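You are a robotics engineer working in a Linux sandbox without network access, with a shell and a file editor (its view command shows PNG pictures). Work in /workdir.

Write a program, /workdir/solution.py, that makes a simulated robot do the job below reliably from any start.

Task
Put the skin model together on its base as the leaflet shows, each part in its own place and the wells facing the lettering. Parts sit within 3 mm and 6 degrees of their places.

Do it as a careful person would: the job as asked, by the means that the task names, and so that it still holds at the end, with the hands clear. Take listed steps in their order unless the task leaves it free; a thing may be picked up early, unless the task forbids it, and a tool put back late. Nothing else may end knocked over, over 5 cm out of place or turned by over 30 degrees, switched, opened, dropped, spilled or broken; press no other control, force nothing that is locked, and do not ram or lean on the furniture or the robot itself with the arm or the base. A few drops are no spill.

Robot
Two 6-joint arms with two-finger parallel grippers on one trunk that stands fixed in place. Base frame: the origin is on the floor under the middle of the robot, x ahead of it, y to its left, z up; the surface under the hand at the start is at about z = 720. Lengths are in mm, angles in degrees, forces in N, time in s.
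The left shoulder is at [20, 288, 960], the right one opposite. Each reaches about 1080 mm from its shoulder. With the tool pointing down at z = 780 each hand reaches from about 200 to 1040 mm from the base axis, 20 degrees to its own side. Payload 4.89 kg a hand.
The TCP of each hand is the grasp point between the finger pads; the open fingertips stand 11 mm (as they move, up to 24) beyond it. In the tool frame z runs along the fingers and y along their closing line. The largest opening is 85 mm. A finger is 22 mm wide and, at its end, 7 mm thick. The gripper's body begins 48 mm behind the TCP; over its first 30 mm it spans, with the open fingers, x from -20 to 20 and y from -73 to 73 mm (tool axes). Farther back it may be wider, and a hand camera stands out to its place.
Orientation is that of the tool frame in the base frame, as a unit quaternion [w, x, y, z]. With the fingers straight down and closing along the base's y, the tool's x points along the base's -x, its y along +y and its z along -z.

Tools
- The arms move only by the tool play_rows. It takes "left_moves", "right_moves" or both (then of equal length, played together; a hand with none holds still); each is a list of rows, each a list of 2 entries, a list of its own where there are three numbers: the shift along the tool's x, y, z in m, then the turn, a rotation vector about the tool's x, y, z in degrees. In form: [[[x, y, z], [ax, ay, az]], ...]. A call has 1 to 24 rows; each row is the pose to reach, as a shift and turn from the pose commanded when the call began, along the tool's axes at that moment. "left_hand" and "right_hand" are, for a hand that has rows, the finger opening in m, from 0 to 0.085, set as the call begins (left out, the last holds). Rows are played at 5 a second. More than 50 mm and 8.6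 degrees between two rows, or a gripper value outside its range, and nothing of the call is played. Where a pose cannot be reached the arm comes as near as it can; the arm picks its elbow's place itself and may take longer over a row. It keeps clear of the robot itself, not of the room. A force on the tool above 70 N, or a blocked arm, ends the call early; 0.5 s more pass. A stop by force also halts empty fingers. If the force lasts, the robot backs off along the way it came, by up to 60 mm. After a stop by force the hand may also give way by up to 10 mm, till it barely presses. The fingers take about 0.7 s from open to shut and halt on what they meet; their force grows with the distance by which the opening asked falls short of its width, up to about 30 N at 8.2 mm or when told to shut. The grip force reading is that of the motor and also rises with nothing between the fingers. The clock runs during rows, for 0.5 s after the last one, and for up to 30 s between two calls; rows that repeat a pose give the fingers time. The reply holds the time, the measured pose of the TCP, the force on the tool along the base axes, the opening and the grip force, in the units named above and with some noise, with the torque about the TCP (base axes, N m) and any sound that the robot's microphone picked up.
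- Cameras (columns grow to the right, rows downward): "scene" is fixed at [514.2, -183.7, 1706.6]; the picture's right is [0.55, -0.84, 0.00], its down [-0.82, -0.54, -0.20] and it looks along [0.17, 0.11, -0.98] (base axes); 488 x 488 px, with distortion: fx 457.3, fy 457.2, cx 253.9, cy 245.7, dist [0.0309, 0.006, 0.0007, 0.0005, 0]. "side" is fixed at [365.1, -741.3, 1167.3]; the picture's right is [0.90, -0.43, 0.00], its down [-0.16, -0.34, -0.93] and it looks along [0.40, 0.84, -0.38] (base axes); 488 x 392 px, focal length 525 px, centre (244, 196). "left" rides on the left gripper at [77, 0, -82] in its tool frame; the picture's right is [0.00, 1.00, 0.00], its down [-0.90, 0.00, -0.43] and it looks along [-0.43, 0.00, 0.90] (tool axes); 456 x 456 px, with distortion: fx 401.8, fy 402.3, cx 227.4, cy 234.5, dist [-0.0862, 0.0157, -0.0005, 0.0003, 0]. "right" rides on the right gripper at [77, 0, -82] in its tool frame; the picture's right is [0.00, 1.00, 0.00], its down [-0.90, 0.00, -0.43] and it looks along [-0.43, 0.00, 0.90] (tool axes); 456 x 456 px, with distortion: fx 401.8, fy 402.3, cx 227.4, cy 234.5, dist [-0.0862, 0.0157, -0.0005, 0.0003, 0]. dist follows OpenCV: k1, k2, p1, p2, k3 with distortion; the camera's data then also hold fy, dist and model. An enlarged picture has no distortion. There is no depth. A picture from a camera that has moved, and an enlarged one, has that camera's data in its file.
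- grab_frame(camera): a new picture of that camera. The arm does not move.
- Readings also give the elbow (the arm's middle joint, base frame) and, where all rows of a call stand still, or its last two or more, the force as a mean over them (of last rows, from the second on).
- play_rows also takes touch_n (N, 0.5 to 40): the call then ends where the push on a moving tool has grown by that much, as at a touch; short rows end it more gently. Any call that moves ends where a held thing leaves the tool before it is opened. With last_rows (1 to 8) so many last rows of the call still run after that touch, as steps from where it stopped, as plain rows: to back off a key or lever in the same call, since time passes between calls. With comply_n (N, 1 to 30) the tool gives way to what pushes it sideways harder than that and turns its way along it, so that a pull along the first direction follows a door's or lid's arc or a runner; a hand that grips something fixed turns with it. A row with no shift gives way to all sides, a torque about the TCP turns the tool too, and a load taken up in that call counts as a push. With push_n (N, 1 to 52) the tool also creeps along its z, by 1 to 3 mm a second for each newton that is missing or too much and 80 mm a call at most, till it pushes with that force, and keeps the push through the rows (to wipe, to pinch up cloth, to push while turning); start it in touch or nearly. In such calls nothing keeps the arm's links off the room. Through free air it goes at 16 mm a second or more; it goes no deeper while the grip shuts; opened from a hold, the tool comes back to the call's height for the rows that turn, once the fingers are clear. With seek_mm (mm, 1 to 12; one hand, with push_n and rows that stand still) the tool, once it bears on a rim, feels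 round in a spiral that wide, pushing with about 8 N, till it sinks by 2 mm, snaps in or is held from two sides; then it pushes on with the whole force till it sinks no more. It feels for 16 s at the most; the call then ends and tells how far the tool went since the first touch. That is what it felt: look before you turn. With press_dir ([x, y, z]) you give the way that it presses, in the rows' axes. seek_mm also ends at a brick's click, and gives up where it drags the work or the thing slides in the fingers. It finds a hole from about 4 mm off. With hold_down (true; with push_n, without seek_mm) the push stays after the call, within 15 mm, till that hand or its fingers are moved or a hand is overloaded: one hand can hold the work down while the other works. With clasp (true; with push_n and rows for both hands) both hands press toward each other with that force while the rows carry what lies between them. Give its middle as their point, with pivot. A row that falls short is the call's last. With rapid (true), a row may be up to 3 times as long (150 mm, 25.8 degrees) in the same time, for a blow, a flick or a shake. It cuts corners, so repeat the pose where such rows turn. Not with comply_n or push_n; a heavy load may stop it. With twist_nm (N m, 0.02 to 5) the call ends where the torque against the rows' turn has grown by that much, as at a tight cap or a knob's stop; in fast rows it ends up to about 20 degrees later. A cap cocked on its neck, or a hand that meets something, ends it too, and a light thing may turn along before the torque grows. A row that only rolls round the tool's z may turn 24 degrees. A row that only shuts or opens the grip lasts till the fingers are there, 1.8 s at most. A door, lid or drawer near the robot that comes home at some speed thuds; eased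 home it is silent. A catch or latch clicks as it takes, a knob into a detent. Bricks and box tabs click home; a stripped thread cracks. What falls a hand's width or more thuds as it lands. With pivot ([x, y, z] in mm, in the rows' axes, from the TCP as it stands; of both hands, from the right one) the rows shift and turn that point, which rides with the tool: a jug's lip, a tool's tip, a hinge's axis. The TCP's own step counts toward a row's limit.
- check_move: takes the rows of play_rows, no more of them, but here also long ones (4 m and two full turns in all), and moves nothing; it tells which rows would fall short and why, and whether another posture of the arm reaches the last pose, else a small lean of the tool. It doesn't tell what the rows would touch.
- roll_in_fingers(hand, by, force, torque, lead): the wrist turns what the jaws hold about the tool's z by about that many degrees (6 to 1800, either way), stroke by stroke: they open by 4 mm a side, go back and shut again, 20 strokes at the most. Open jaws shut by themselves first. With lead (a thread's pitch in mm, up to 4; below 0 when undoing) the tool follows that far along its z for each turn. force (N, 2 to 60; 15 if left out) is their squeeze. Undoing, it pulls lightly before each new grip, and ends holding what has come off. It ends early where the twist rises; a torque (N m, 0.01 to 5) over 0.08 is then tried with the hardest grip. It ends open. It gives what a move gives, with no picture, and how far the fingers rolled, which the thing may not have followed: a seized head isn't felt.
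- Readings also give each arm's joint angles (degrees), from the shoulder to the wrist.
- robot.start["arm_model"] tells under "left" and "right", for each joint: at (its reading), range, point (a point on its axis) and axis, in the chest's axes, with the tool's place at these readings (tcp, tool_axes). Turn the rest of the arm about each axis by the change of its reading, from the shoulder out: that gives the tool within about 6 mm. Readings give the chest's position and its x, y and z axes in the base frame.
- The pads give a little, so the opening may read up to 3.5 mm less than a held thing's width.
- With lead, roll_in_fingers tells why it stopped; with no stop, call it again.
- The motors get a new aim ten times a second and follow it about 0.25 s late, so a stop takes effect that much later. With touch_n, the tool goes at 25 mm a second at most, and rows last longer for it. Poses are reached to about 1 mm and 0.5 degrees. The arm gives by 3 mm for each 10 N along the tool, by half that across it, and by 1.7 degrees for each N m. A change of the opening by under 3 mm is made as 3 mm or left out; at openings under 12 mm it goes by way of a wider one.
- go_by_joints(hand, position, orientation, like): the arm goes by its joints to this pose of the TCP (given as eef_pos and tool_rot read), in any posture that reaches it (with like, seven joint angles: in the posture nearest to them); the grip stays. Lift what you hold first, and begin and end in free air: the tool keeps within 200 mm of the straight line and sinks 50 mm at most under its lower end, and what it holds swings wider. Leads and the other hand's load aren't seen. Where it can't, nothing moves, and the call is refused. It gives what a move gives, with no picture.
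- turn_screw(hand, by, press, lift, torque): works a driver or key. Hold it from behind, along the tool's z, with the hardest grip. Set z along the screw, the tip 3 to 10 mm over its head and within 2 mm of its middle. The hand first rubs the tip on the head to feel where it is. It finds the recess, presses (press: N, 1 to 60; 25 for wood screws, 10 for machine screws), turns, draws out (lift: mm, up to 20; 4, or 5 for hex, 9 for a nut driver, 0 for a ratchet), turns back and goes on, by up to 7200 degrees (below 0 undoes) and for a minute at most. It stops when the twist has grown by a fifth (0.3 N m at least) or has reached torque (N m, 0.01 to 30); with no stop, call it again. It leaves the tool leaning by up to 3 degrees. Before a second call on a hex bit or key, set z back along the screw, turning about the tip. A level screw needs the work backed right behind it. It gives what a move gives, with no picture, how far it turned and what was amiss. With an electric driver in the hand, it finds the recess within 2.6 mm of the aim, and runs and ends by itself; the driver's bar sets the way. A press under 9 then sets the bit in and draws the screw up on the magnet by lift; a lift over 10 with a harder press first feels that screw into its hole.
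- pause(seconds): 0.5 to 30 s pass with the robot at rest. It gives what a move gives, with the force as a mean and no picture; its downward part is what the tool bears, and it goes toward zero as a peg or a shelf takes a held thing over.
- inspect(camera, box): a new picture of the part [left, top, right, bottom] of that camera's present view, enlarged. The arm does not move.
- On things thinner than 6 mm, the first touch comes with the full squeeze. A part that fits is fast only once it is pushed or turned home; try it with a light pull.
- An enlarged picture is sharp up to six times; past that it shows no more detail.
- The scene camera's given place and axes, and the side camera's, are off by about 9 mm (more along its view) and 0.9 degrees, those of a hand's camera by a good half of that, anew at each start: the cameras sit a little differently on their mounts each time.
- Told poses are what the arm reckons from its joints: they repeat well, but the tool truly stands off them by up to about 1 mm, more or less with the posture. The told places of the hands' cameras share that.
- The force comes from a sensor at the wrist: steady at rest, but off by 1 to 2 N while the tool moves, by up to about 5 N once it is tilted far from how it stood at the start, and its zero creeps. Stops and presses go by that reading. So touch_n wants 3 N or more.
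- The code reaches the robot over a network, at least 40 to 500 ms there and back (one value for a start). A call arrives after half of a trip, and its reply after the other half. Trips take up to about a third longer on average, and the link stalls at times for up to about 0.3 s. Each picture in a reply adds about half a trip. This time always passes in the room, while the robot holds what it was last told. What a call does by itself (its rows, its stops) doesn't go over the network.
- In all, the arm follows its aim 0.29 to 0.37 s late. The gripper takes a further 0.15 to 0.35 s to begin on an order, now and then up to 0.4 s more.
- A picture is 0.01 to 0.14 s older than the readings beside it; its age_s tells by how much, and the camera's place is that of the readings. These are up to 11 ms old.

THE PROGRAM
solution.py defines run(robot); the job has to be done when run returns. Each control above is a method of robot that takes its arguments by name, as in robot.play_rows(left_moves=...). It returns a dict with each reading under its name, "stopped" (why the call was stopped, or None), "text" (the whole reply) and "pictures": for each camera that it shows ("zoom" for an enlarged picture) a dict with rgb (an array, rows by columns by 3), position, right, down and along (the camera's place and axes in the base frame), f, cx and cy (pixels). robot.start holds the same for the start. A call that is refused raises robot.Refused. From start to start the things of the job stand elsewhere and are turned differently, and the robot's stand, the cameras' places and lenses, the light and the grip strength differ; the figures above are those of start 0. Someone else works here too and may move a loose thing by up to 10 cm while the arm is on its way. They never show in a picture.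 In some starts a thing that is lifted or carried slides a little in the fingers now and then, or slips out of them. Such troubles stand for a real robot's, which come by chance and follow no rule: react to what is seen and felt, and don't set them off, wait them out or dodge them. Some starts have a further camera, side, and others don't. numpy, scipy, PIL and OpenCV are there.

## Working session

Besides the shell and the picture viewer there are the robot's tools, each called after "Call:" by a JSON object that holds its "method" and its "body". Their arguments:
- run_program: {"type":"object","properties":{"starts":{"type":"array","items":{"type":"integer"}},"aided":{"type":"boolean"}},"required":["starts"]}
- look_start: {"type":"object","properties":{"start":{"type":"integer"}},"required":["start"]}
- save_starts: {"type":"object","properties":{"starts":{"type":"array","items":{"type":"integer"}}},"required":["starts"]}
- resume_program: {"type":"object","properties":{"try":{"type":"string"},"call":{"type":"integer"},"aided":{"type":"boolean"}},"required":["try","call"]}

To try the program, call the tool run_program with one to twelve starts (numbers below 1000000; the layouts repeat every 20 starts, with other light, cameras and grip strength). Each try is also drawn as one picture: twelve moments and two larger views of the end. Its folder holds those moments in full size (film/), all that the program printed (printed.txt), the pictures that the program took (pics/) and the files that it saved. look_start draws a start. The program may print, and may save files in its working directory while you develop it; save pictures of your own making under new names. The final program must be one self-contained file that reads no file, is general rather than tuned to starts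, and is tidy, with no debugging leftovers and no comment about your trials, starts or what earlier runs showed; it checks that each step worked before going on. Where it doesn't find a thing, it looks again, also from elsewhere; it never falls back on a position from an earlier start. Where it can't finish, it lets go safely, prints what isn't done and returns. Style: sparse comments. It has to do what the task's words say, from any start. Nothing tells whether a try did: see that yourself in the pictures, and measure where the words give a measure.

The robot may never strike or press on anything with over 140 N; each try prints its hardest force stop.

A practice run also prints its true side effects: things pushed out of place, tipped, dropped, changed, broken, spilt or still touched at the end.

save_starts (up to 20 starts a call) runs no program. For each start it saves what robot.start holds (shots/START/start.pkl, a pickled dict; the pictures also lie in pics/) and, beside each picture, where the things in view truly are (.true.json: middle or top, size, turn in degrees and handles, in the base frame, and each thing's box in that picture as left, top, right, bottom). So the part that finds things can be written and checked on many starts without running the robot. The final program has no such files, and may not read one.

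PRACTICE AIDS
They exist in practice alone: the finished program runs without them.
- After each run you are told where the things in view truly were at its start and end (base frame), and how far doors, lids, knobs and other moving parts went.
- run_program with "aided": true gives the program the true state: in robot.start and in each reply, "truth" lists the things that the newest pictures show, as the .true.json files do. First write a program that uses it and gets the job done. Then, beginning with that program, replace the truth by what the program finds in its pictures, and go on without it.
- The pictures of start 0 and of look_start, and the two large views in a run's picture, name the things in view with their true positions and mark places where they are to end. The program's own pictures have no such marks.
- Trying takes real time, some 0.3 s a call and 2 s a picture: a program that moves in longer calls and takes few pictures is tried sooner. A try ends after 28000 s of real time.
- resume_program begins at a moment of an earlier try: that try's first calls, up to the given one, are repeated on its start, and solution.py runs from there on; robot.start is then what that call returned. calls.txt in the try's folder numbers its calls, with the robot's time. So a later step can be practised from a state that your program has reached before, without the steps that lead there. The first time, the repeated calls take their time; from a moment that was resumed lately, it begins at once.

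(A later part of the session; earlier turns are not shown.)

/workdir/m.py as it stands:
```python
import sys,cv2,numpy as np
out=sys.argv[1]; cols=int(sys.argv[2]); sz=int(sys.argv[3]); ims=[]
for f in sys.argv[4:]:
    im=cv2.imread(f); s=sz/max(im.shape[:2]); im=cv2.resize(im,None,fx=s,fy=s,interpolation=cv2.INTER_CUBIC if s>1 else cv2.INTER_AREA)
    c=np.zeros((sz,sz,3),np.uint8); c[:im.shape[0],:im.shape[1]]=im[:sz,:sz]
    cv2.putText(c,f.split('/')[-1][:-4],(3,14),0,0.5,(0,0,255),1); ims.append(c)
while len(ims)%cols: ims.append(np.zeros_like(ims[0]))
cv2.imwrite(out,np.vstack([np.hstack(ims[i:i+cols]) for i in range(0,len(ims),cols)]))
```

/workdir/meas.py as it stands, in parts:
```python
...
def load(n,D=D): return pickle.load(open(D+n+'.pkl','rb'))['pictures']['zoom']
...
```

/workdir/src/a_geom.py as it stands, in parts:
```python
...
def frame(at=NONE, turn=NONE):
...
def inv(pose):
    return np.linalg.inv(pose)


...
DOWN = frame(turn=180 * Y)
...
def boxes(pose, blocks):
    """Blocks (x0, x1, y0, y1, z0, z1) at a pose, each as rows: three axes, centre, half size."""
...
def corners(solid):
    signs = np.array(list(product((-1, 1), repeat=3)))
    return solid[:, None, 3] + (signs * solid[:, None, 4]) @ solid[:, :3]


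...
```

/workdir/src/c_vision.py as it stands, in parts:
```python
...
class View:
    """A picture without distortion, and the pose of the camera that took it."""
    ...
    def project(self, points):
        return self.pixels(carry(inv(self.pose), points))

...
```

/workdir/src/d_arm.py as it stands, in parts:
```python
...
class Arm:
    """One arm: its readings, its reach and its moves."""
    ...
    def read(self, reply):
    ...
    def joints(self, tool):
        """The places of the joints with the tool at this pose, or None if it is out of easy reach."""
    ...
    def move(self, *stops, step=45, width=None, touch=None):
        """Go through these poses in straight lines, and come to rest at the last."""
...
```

View /workdir/start0/pics/000_side.png

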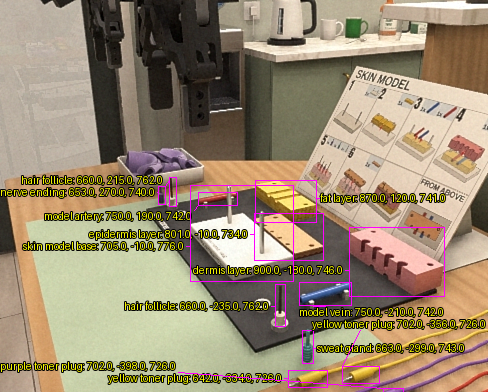

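View /workdir/start0/pics/000_scene.png

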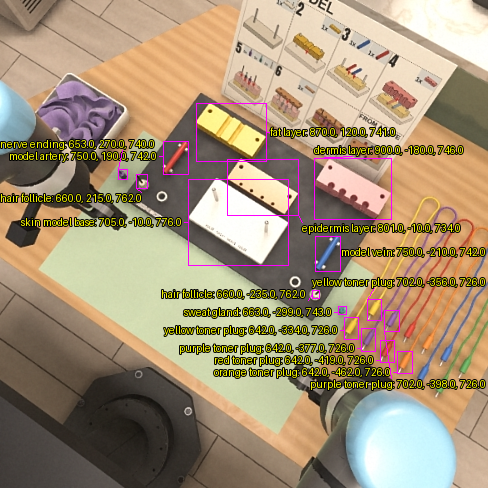

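```bash
cd /workdir && python3 - <<'E'
import pickle,json
r=pickle.load(open('runs/006_start0/base0.pkl','rb'))
p=r['pictures']['zoom']; print({k:(v.shape if k=='rgb' else v) for k,v in p.items()}); print(r.keys()); print(r['text'][:600]); print(r.get('truth'))
d=pickle.load(open('shots/0/start.pkl','rb')); print({k:(v.shape if k=='rgb' else v) for k,v in d['pictures']['scene'].items()}); print(d['arm_model'])
print(json.load(open('shots/0/pics/000_scene.true.json')))
E
cat runs/008_start0/printed.txt | head -70; head -20 runs/006_start0/calls.txt
```

```text
{'position': array([591.4, -10.8, 994.6]), 'right': array([-6.0e-04,  1.0e+00, -3.6e-03]), 'down': array([0.9012, 0.0022, 0.4334]), 'along': array([ 0.4334, -0.003 , -0.9012]), 'f': 420.3, 'cx': 227.3, 'cy': 235.0, 'age_s': 0.017, 'rgb': (456, 456, 3)}
dict_keys(['stopped', 'text', '1.05 times; it has an f, cx and cy of its own', 'truth', 'pictures'])
1.05 times; it has an f, cx and cy of its own
[{'name': 'fat layer', 'centre': [870.0, 120.0, 741.0], 'size': [152.0, 56.0, 26.0], 'yaw': -90.0, 'tilt': 0, 'foot_top_z': [728.0, 754.0]}, {'name': 'dermis layer', 'centre': [900.0, -180.0, 746.0], 'size': [152.0, 56.0, 36.0], 'yaw': -88.0, 'tilt': 0, 'foot_top_z': [728.0, 764.0]}, {'name': 'epidermis layer', 'centre': [801.0, -10.0, 734.0], 'size': [152.0, 56.0, 13.0], 'yaw': -90.0, 'tilt': 0, 'foot_top_z': [728.0, 741.0]}, {'name': 'model artery', 'centre': [750.0, 190.0, 742.0], 'size': [12.0, 84.0, 12.0], 'yaw': -90.0, 'tilt': 0, 'foot_top_z': [736.0, 748.0]}, {'name': 'model vein', 'centre': [750.0, -210.0, 742.0], 'size': [12.0, 84.0, 12.0], 'yaw': -90.0, 'tilt': 0, 'foot_top_z': [736.0, 748.0]}, {'name': 'hair follicle', 'centre': [660.0, 215.0, 762.0], 'size': [14.0, 14.0, 68.0], 'yaw': -90.0, 'tilt': 0, 'foot_top_z':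 [728.0, 796.0]}, {'name': 'sweat gland', 'centre': [663.0, -299.0, 743.0], 'size': [14.0, 14.0, 46.0], 'yaw': 109.0, 'tilt': 0, 'foot_top_z': [720.0, 766.0]}, {'name': 'nerve ending', 'centre': [653.0, 270.0, 740.0], 'size': [14.0, 14.0, 40.0], 'yaw': -69.0, 'tilt': 0, 'foot_top_z': [720.0, 760.0]}, {'name': 'hair follicle', 'centre': [660.0, -235.0, 762.0], 'size': [14.0, 14.0, 68.0], 'yaw': -90.0, 'tilt': 0, 'foot_top_z': [728.0, 796.0]}, {'name': 'skin model base', 'centre': [705.0, -10.0, 776.0], 'size': [190.0, 110.0, 96.0], 'yaw': -90.0, 'tilt': 0, 'foot_top_z': [728.0, 824.0]}, {'name': 'parts board', 'centre': [765.0, -10.0, 731.0], 'size': [500.0, 310.0, 22.0], 'yaw': -90.0, 'tilt': 0, 'foot_top_z': [720.0, 742.0]}, {'name': 'purple face towel', 'centre': [700.0, 426.0, 743.0], 'corners': [[772.0, 493.0, 736.0], [628.0, 504.0, 728.0], [622.0, 347.0, 739.0], [768.0, 348.0, 741.0]], 'top_z': 779.0, 'own_corners': [[628.0, 504.0, 728.0], [622.0, 347.0, 739.0], [764.0, 355.0, 753.0], [716.0, 482.0, 763.0]], 'lies_open': 0.29}, {'name': 'white towel dish', 'centre': [700.0, 425.0, 740.0], 'size': [170.0, 170.0, 40.0], 'yaw': -90.0, 'tilt': 0, 'foot_top_z': [720.0, 760.0]}, {'name': 'yellow toner plug', 'centre': [642.0, -334.0, 726.0], 'size': [12.0, 12.0, 52.0], 'yaw': 90.0, 'tilt': 90, 'foot_top_z': [720.0, 732.0]}, {'name': 'skin model leaflet', 'centre': [1040.0, -10.0, 853.0], 'size': [420.0, 193.0, 265.0], 'yaw': -90.0, 'tilt': 0, 'foot_top_z': [720.0, 985.0]}, {'name': 'yellow toner plug', 'centre': [702.0, -356.0, 726.0], 'size': [12.0, 12.0, 52.0], 'yaw': 90.0, 'tilt': 90, 'foot_top_z': [720.0, 732.0]}]
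{'position': array([ 514.2, -183.7, 1706.6]), 'right': array([ 0.5479, -0.8366,  0.    ]), 'down': array([-0.8193, -0.5366, -0.2021]), 'along': array([ 0.1691,  0.1107, -0.9794]), 'f': 457.3, 'cx': 253.9, 'cy': 245.7, 'fy': 457.2, 'dist': array([0.0309, 0.006 , 0.0007, 0.0005, 0.    ]), 'model': 'radial', 'age_s': 0.068, 'rgb': (488, 488, 3)}
{'left': {'at': [16.87, 8.8, 0.0, 94.2, 102.99, 89.96, 16.9], 'range': [[-170.0, 170.0], [-95.0, 112.0], [0.0, 0.0], [2.0, 164.0], [-66.0, 273.0], [-170.0, 170.0], [-175.0, 175.0]], 'point': [[60.0, 420.0, 0.0], [19.9, 287.9, 0.0], [19.9, 287.9, 0.0], [120.2, 394.4, 420.0], [485.7, 283.6, 331.8], [448.8, 162.0, 331.8], [544.5, 132.9, 231.8]], 'axis': [[0.0, 0.0, -1.0], [0.2903, 0.9569, 0.0], [0.0, 0.0, 0.0], [0.2903, 0.9569, 0.0], [-0.2903, -0.9569, 0.0], [0.9569, -0.2903, -0.0002], [0.0004, 0.0006, 1.0]], 'slides': [False, False, False, False, False, False, False], 'tcp': [544.4, 132.8, 89.7], 'tool_axes': [[-1.0, -0.0005, 0.0004], [-0.0005, 1.0, -0.0006], [-0.0004, -0.0006, -1.0]]}, 'right': {'at': [-4.09, -6.28, 0.0, 107.53, 101.24, 89.99, -4.05], 'range': [[-170.0, 170.0], [-95.0, 112.0], [0.0, 0.0], [2.0, 164.0], [-66.0, 273.0], [-170.0, 170.0], [-175.0, 175.0]], 'point': [[60.0, -420.0, 0.0], [69.8, -282.4, 0.0], [69.8, -282.4, 0.0], [14.1, -409.7, 422.4], [397.6, -437.1, 346.0], [406.7, -310.4, 346.0], [506.4, -317.5, 246.0]], 'axis': [[0.0, 0.0, 1.0], [0.0713, 0.9975, 0.0], [0.0, 0.0, 0.0], [0.0713, 0.9975, 0.0], [-0.0713, -0.9975, 0.0], [-0.9975, 0.0713, 0.0002], [-0.0002, 0.0002, -1.0]], 'slides': [False, False, False, False, False, False, False], 'tcp': [506.4, -317.5, 103.9], 'tool_axes': [[-1.0, 0.0007, 0.0002], [0.0007, 1.0, 0.0002], [-0.0002, 0.0002, -1.0]]}}
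{'time_s': 0.0, 'things': [{'name': 'fat layer', 'centre': [870.0, 120.0, 741.0], 'size': [152.0, 56.0, 26.0], 'yaw': -90.0, 'tilt': 0, 'foot_top_z': [728.0, 754.0], 'box': [196, 103, 266, 161]}, {'name': 'dermis layer', 'centre': [900.0, -180.0, 746.0], 'size': [152.0, 56.0, 36.0], 'yaw': -88.0, 'tilt': 0, 'foot_top_z': [728.0, 764.0], 'box': [314, 158, 391, 219]}, {'name': 'epidermis layer', 'centre': [801.0, -10.0, 734.0], 'size': [152.0, 56.0, 13.0], 'yaw': -90.0, 'tilt': 0, 'foot_top_z': [728.0, 741.0], 'box': [227, 159, 298, 215]}, {'name': 'model artery', 'centre': [750.0, 190.0, 742.0], 'size': [12.0, 84.0, 12.0], 'yaw': -90.0, 'tilt': 0, 'foot_top_z': [736.0, 748.0], 'box': [163, 141, 188, 174]}, {'name': 'model vein', 'centre': [750.0, -210.0, 742.0], 'size': [12.0, 84.0, 12.0], 'yaw': -90.0, 'tilt': 0, 'foot_top_z': [736.0, 748.0], 'box': [315, 236, 340, 271]}, {'name': 'hair follicle', 'centre': [660.0, 215.0, 762.0], 'size': [14.0, 14.0, 68.0], 'yaw': -90.0, 'tilt': 0, 'foot_top_z': [728.0, 796.0], 'box': [136, 174, 147, 188]}, {'name': 'sweat gland', 'centre': [663.0, -299.0, 743.0], 'size': [14.0, 14.0, 46.0], 'yaw': 109.0, 'tilt': 0, 'foot_top_z': [720.0, 766.0], 'box': [338, 306, 346, 314]}, {'name': 'nerve ending', 'centre': [653.0, 270.0, 740.0], 'size': [14.0, 14.0, 40.0], 'yaw': -69.0, 'tilt': 0, 'foot_top_z': [720.0, 760.0], 'box': [118, 169, 127, 179]}, {'name': 'hair follicle', 'centre': [660.0, -235.0, 762.0], 'size': [14.0, 14.0, 68.0], 'yaw': -90.0, 'tilt': 0, 'foot_top_z': [728.0, 796.0], 'box': [312, 290, 319, 298]}, {'name': 'yellow toner plug', 'centre': [642.0, -334.0, 726.0], 'size': [12.0, 12.0, 52.0], 'yaw': 90.0, 'tilt': 90, 'foot_top_z': [720.0, 732.0], 'box': [344, 317, 358, 339]}, {'name': 'purple toner plug', 'centre': [642.0, -377.0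, 726.0], 'size': [12.0, 12.0, 52.0], 'yaw': 90.0, 'tilt': 90, 'foot_top_z': [720.0, 732.0], 'box': [361, 328, 375, 351]}, {'name': 'skin model base', 'centre': [705.0, -10.0, 776.0], 'size': [190.0, 110.0, 96.0], 'yaw': -90.0, 'tilt': 0, 'foot_top_z': [728.0, 824.0], 'box': [188, 179, 288, 265]}, {'name': 'red toner plug', 'centre': [642.0, -419.0, 726.0], 'size': [12.0, 12.0, 52.0], 'yaw': 90.0, 'tilt': 90, 'foot_top_z': [720.0, 733.0], 'box': [380, 340, 394, 362]}, {'name': 'orange toner plug', 'centre': [642.0, -462.0, 726.0], 'size': [12.0, 12.0, 52.0], 'yaw': 90.0, 'tilt': 90, 'foot_top_z': [720.0, 732.0], 'box': [397, 351, 412, 373]}, {'name': 'yellow toner plug', 'centre': [702.0, -356.0, 726.0], 'size': [12.0, 12.0, 52.0], 'yaw': 90.0, 'tilt': 90, 'foot_top_z': [720.0, 732.0], 'box': [367, 299, 381, 320]}, {'name': 'purple toner plug', 'centre': [702.0, -398.0, 726.0], 'size': [12.0, 12.0, 52.0], 'yaw': 90.0, 'tilt': 90, 'foot_top_z': [720.0, 732.0], 'box': [384, 310, 399, 331]}]}
 [330 520 950] [329.5, 519.1, 950.0] [0.1, -0.6, -0.6] 85.3 0.1 3.1 
 [641.6 -10.  780. ] [641.2, -9.8, 779.4] [0.4, 0.1, -0.2] 0.0 18.3 6.3 
GAP8 [641.6 -10.  753. ] [641.8, -10.2, 768.3] [0.5, -0.1, 0.9] 0.0 17.8 9.0 stopped in row 10 (right hand): the force on the tool changed by as much as was asked; the commanded
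 [641.6 -10.  780. ] [641.5, -10.5, 779.8] [0.4, 0.0, 0.1] 0.0 18.4 10.0 
 [640.1 -10.  780. ] [640.0, -10.2, 779.7] [0.4, -0.1, -0.2] 0.0 18.3 11.0 
GAP9.5 [640.1 -10.  753. ] [640.4, -10.1, 768.3] [0.6, 0.0, 0.3] 0.0 18.3 13.7 stopped in row 10 (right hand): the force on the tool changed by as much as was asked; the commanded
 [640.1 -10.  780. ] [639.4, -9.8, 779.9] [-0.1, 0.1, -0.1] 0.0 18.3 14.7 
 [638.6 -10.  780. ] [638.4, -10.2, 780.0] [0.4, 0.3, 0.1] 0.0 18.4 15.6 
GAP11 [638.6 -10.  753. ] [637.8, -10.2, 764.9] [-0.5, 0.0, 0.4] 0.0 18.6 18.7 stopped in row 12 (right hand): the force on the tool changed by as much as was asked; the commanded
 [638.6 -10.  780. ] [639.4, -9.6, 780.4] [0.2, -0.4, 0.2] 0.0 18.2 19.7 
 [637.6 -10.  780. ] [638.3, -10.1, 780.6] [0.4, -0.2, -0.1] 0.0 18.3 20.7 
GAP12 [637.6 -10.  753. ] [638.0, -9.4, 764.5] [-0.1, -0.1, 0.2] 0.0 18.6 23.9 stopped in row 13 (right hand): the force on the tool changed by as much as was asked; the commanded
 [637.6 -10.  780. ] [637.2, -10.8, 780.1] [0.0, 0.4, -0.3] 0.0 18.3 24.9 
 [636.6 -10.  780. ] [636.8, -10.0, 779.9] [0.3, 0.3, -0.3] 0.0 17.9 25.8 
GAP13 [636.6 -10.  753. ] [636.4, -10.2, 753.4] [0.0, 0.3, 0.0] 0.0 17.8 30.2 
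 [636.6 -10.  780. ] [636.4, -10.4, 779.8] [0.2, 0.2, -0.2] 0.0 18.9 31.2 
 [634.6 -10.  780. ] [635.0, -10.0, 779.9] [0.3, -0.5, -0.1] 0.0 18.2 32.2 
GAP15 [634.6 -10.  753. ] [635.0, -9.9, 753.4] [-0.2, 0.2, -0.1] 0.0 18.1 36.5 
 [634.6 -10.  780. ] [634.6, -10.3, 779.8] [0.0, 0.2, 0.0] 0.0 18.3 37.5 
 [675 -10 780] [674.6, -10.6, 780.1] [0.1, 0.1, 0.0] 0.0 18.1 38.7 
BASETOP [675 -10 765] [674.7, -10.1, 774.2] [0.1, -0.1, 0.6] 0.0 18.4 41.2 stopped in row 9 (right hand): the force on the tool changed by as much as was asked; the commanded 
 [675 -10 780] [674.5, -10.3, 779.7] [0.3, 0.2, -0.2] 0.0 18.4 42.2 
 [630 -10 780] [629.9, -10.5, 779.5] [0.3, 0.1, 0.3] 0.0 17.9 43.4 
 [630 -10 762] [630.2, -10.4, 761.7] [0.4, 0.2, 0.5] 0.0 18.5 44.3 
PUSHBASE [645 -10 762] [637.1, -10.3, 761.8] [-0.4, 0.6, 0.1] 0.0 17.8 47.4 stopped in row 12 (right hand): the force on the tool changed by as much as was asked; the commanded
   TRUTH [('skin model base', [705.0, -10.0, 776.0], -90.0, 0), ('parts board', [765.0, -10.0, 731.0], -90.0, 0)]
 [630 -10 762] [630.7, -9.7, 762.0] [0.4, 0.2, 0.0] 0.0 18.5 48.6 
 [630 -10 880] [629.4, -10.5, 880.1] [0.5, 0.1, -0.5] 0.0 18.3 50.0 
 [801 -10 880] [799.9, -10.4, 881.1] [0.0, 0.1, -0.1] 0.0 18.4 51.8 
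 [801 -10 770] [801.0, -9.8, 770.8] [0.2, 0.2, -0.4] 0.0 18.2 53.1 
EPITOP [801 -10 760] [801.1, -10.0, 765.2] [0.3, -0.3, 1.8] 0.0 18.0 55.4 stopped in row 8 (right hand): the force on the tool changed by as much as was asked; the commanded 
 [801.1 -10.  764. ] [801.1, -9.9, 765.2] [0.3, -0.2, 2.8] 0.0 18.5 56.4 
DRAG [801.1 -22.  764. ] [801.2, -21.5, 765.1] [0.2, 2.4, 3.2] 0.0 18.2 58.4 
   TRUTH [('epidermis layer', [801.0, -10.0, 734.0], -90.0, 0)]
DRAG [801.1 -10.  764. ] [801.0, -10.1, 765.1] [-0.2, -1.4, 3.1] 0.0 18.0 60.6 
 [801 -10 790] [800.9, -9.9, 789.4] [0.3, 0.5, -0.3] 0.0 18.6 61.5 
   TRUTH [('epidermis layer', [801.0, -10.0, 734.0], -90.0, 0)]
 [804.5 -10.  770. ] [804.8, -10.3, 770.0] [0.1, 0.3, 0.4] 65.9 0.1 63.4 
INGAP [804.5 -10.  748. ] [805.0, -10.3, 760.3] [1.2, 0.8, 0.7] 65.6 0.0 66.3 stopped in row 12 (right hand): the force on the tool changed by as much as was asked; the commanded
 [813.  -10.3 760.3] [812.2, -10.0, 760.8] [0.1, 0.0, -0.3] 65.9 0.2 69.4 
   TRUTH [('epidermis layer', [801.0, -10.0, 734.0], -90.0, 0), ('skin model base', [705.0, -10.0, 776.0], -90.0, 0)]
 [809 -10 751] [811.1, -9.9, 758.6] [0.0, 0.1, 0.6] 65.9 0.1 71.7 stopped in row 7 (right hand): the force on the tool changed by as much as was asked; the commanded 
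 [811.1  -9.9 758.6] [812.7, -9.5, 765.0] [-1.4, -0.8, 11.5] 0.0 19.6 73.7 
 [809 -10 870] [810.4, -10.0, 842.8] [0.3, 0.5, 0.0] 0.0 23.8 74.9 stopped in row 3 (right hand): the held thing left the tool; the commanded pose is now the measured 
   TRUTH [('epidermis layer', [796.0, -10.0, 734.0], -90.0, 0)]
 [705 -10 870] [704.4, -10.5, 869.6] [0.4, 0.0, -0.1] 0.0 24.1 76.7 
 [704.6 -10.3 852. ] [704.9, -10.4, 852.0] [-0.1, 0.1, 0.3] 0.0 23.7 77.7 
   TRUTH [('epidermis layer', [796.0, -10.0, 734.0], -90.0, 0)]
 [704.6 -10.3 840. ] [704.6, -10.4, 840.0] [0.5, 0.0, 0.4] 0.0 23.4 81.5 
 [704.6 -10.3 770. ] [704.5, -10.4, 774.2] [-0.2, -0.2, 1.4] 0.0 24.5 86.3 stopped in row 18 (right hand): the force on the tool changed by as much as was asked; the commanded
   TRUTH [('epidermis layer', [796.0, -10.0, 734.0], -90.0, 0)]
 [704.5 -10.4 774.2] [704.4, -10.4, 774.3] [0.2, -0.2, 0.3] 65.6 0.0 88.5 
 [705 -10 880] [705.3, -10.3, 879.9] [0.6, 0.2, -0.2] 65.9 0.2 89.9 
 [ 662.6 -299.3  880. ] [663.9, -299.6, 880.0] [0.1, 0.2, 0.2] 20.5 0.2 92.2 
 [ 662.6 -299.3  800. ] [664.0, -299.6, 799.5] [0.1, 0.1, 0.4] 20.5 0.0 93.4 
 [ 662.6 -299.3  772. ] [663.7, -299.4, 772.0] [0.9, 0.2, 0.8] 20.5 0.2 95.8 
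 [ 662.6 -299.3  772. ] [663.7, -299.4, 771.8] [1.0, 0.6, 0.8] 4.3 26.3 97.6 
 [ 662.6 -299.3  880. ] [663.5, -299.6, 880.1] [0.3, 0.2, -0.2] 4.3 26.9 99.0 
   TRUTH [('sweat gland', [664.0, -299.0, 851.0], 109.0, 0)]
 [682   4 868] [682.0, 4.2, 867.6] [0.4, -0.2, 0.1] 4.3 25.9 101.6 
   TRUTH [('sweat gland', [682.0, 4.0, 839.0], 109.0, 0)]
 [564.7  46.7 914.7] [564.6, 45.6, 915.0] [-0.2, -0.1, 0.7] 85.3 0.1 106.0 
1 2.7 s play_rows
2 5.7 s play_rows
3 7.1 s play_rows
4 7.2 s inspect
5 8.9 s play_rows
6 12.2 s play_rows
7 13.8 s pause
8 15.4 s play_rows
9 16.8 s play_rows
10 18.1 s play_rows
11 18.3 s inspect
12 19.9 s play_rows
13 22.5 s play_rows
14 24.1 s pause
15 25.7 s play_rows
16 27.1 s play_rows
17 28.5 s play_rows
18 28.6 s inspect
19 30.3 s play_rows
20 32.3 s play_rows
```

```bash
mkdir -p /workdir/dev && cd /workdir && cat > dev/collect.py <<'E'


import pickle
def viewpoint(mount, target, yaw, tilt, distance):
    tool = frame(turn=yaw * Z) @ frame(turn=-tilt * Y) @ DOWN
    camera = tool @ mount
    return frame(target - distance * camera[:3, 2] - camera[:3, 3]) @ tool

def run(robot):
    arms = [Arm(robot, side) for side in ("left", "right")]
    lens = {name: View(picture) for name, picture in robot.start["pictures"].items()}
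    mounts = {a.side: inv(a.tool) @ lens[a.side].told for a in arms}
    log = {'start': dict(robot.start)}
    def look(name, cam, points, arm=None):
        view = lens[cam]
        if arm: view.pose = arm.tool @ mounts[cam]
        px = view.project(points.reshape(-1, 3))
        low, high = px.min(0), px.max(0)
        half = np.clip((high - low).max() / 2, view.size.min() / 12, view.size.min() / 2)
        mid = np.clip((low + high) / 2, half, view.size - half)
        r = dict(robot.inspect(camera=cam, box=[int(v) for v in (*(mid - half), *(mid + half))]))
        r['tools'] = {a.side: (a.tool, a.width) for a in arms}
        log[name] = r
        return r
    for a in arms:
        print(a.move(a.rest), a.tool[:3, 3])
    r = robot.grab_frame(camera="scene"); log['scene'] = dict(r)
    r = look('full', 'scene', np.array([[0, -1500, 720], [1500, 1500, 720], [0, 1500, 720], [1500, -1500, 720.]]))
    v = [t for t in r['truth'] if t['name'] in ('model artery', 'model vein')]
    b = np.array([705, np.mean([t['centre'][1] for t in v]), 728.])
    for i, (x, y) in enumerate(product((-75, 145), (-240, 0, 240))):
        look(f'tile{i}', 'scene', corners(boxes(frame(b + (x, y, 0)), [(-115, 115, -125, 125, 0, 30)])))
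    for a in arms:
        o = a.outward
        for i, (yaw, tilt, dist) in enumerate(((0, 0, 330), (-45 * o, 20, 260), (-90 * o, 0, 215), (45 * o, 20, 260), (90 * o, 0, 215))):
            tool = viewpoint(mounts[a.side], b + (0, 0, 22), yaw, tilt, dist)
            ok = a.joints(tool) is not None
            print(a.side, yaw, tilt, tool[:3, 3].round(), ok, a.move(tool), a.tool[:3, 3])
            look(f'cal_{a.side}{i}', a.side, corners(boxes(frame(b), [(-70, 70, -110, 110, 0, 96)])), a)
        tool = viewpoint(mounts[a.side], b + (30, 170 * o, 0), 0, 0, 440)
        print(a.side, tool[:3, 3].round(), a.joints(tool) is not None, a.move(tool), a.tool[:3, 3])
        for i, (x, y) in enumerate(product((-75, 145), (80 * o, 270 * o))):
            look(f'over_{a.side}{i}', a.side, corners(boxes(frame(b + (x, y, 0)), [(-115, 115, -105, 105, 0, 30)])), a)
        a.move(a.rest)
    pickle.dump(log, open('log.pkl', 'wb'))
E
cat > build.py <<'E'
import sys
parts=['src/a_geom.py','src/b_shapes.py','src/c_vision.py','src/d_arm.py']+sys.argv[2:]
open(sys.argv[1],'w').write('\n\n\n'.join(open(p).read().strip('\n') for p in parts)+'\n')
E
python3 build.py solution.py dev/collect.py && python3 - <<'E'
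import pickle,time,numpy as np
from solution import *
class R: start=pickle.load(open('shots/0/start.pkl','rb'))
for s in('left','right'):
    a=Arm(R,s); t=time.time()
    for p in ([700,0,860],[870,0,800],[900,0,800],[930,0,800],[390,480*a.outward,910]):
        print(s,p,[a.joints(frame(p,y*Z)@DOWN) is not None for y in(-130,-90,0,90,130)])
    print(time.time()-t)
E
```

```text
left [700, 0, 860] [True, True, True, True, True]
left [870, 0, 800] [True, True, True, True, True]
left [900, 0, 800] [False, False, False, False, False]
left [930, 0, 800] [False, False, False, False, False]
left [390, np.float64(480.0), 910] [False, True, True, True, True]
0.03710508346557617
right [700, 0, 860] [True, True, True, True, True]
right [870, 0, 800] [True, True, True, True, True]
right [900, 0, 800] [False, False, False, False, False]
right [930, 0, 800] [False, False, False, False, False]
right [390, np.float64(-480.0), 910] [True, True, True, True, False]
0.03522753715515137
```

Call:
{"method": "run_program", "body": {"starts": [0], "aided": true}}

```text
start 0: the program ran to its end; ended at 55 s after 42 calls; force stops 0; side effects: none; picture: runs/009_start0/film.png
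truly, at the start (base frame, mm): fat layer middle [870.0, 120.0, 741.0], turned -90.0 degrees; dermis layer middle [900.0, -180.0, 746.0], turned -88.0 degrees; epidermis layer middle [801.0, -10.0, 734.0], turned -90.0 degrees; model artery middle [750.0, 190.0, 742.0], turned -90.0 degrees; model vein middle [750.0, -210.0, 742.0], turned -90.0 degrees; hair follicle middle [660.0, 215.0, 762.0], turned -90.0 degrees; sweat gland middle [663.0, -299.0, 743.0], turned 109.0 degrees; nerve ending middle [653.0, 270.0, 740.0], turned -69.0 degrees; hair follicle middle [660.0, -235.0, 762.0], turned -90.0 degrees; yellow toner plug middle [642.0, -334.0, 726.0], turned 90.0 degrees; purple toner plug middle [642.0, -377.0, 726.0], turned 90.0 degrees; skin model base middle [705.0, -10.0, 776.0], turned -90.0 degrees; red toner plug middle [642.0, -419.0, 726.0], turned 90.0 degrees; orange toner plug middle [642.0, -462.0, 726.0], turned 90.0 degrees; yellow toner plug middle [702.0, -356.0, 726.0], turned 90.0 degrees; purple toner plug middle [702.0, -398.0, 726.0], turned 90.0 degrees
truly, at the end (base frame, mm): fat layer middle [870.0, 120.0, 741.0], turned -90.0 degrees; dermis layer middle [900.0, -180.0, 746.0], turned -88.0 degrees; epidermis layer middle [801.0, -10.0, 734.0], turned -90.0 degrees; model artery middle [750.0, 190.0, 742.0], turned -90.0 degrees; model vein middle [750.0, -210.0, 742.0], turned -90.0 degrees; hair follicle middle [660.0, 215.0, 762.0], turned -90.0 degrees; sweat gland middle [663.0, -299.0, 743.0], turned 109.0 degrees; nerve ending middle [653.0, 270.0, 740.0], turned -69.0 degrees; hair follicle middle [660.0, -235.0, 762.0], turned -90.0 degrees; orange toner plug middle [642.0, -462.0, 726.0], turned 90.0 degrees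; blue toner plug middle [642.0, -504.0, 726.0], turned 90.0 degrees; red toner plug middle [642.0, -419.0, 726.0], turned 90.0 degrees; green toner plug middle [642.0, -547.0, 726.0], turned 90.0 degrees; purple toner plug middle [642.0, -377.0, 726.0], turned 90.0 degrees; yellow toner plug middle [642.0, -334.0, 726.0], turned 90.0 degrees; purple face towel middle [700.0, 426.0, 743.0], its own corners [[628.0, 504.0, 728.0], [622.0, 347.0, 739.0], [764.0, 355.0, 753.0], [716.0, 482.0, 763.0]], 29% lying open
True [389.3 479.1 910. ]
True [ 389.1 -479.9  909.7]
left 0 0 [641.  -8. 965.] True True [640.6  -8.6 964.9]
left -45.0 20 [646.  51. 881.] True True [646.8  51.2 881.5]
left -90.0 0 [706.   5. 862.] True True [706.4   4.7 861.6]
left 45.0 20 [644. -69. 881.] True True [644.6 -68.9 880.8]
left 90.0 0 [704. -25. 862.] True True [703.8 -24.7 861.5]
left [ 623.  162. 1043.] True True [ 623.2  161.7 1043.1]
right 0 0 [641.  -9. 966.] True True [642.   -8.1 965.2]
right 45.0 20 [645. -68. 882.] True True [644.6 -68.8 881.7]
right 90.0 0 [704. -24. 862.] True True [704.1 -24.8 862.1]
right -45.0 20 [647.  50. 882.] True True [646.9  50.4 881.8]
right -90.0 0 [706.   4. 862.] True True [706.7   3.9 861.7]
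right [ 624. -178. 1043.] True True [ 623.8 -178.9 1042.6]
```

```bash
cd /workdir && ls runs/009_start0/pics | grep png | tr '\n' ' '; python3 m.py v/a.png 6 300 $(ls runs/009_start0/pics/*.png | tail -26)
```

```text
000_left.png 000_right.png 000_scene.png 000_side.png 003_scene.png 004_zoom.png 005_zoom.png 006_zoom.png 007_zoom.png 008_zoom.png 009_zoom.png 010_zoom.png 013_zoom.png 015_zoom.png 018_zoom.png 021_zoom.png 023_zoom.png 026_zoom.png 027_zoom.png 028_zoom.png 029_zoom.png 033_zoom.png 035_zoom.png 038_zoom.png 040_zoom.png 043_zoom.png 046_zoom.png 047_zoom.png 048_zoom.png 049_zoom.png 
```

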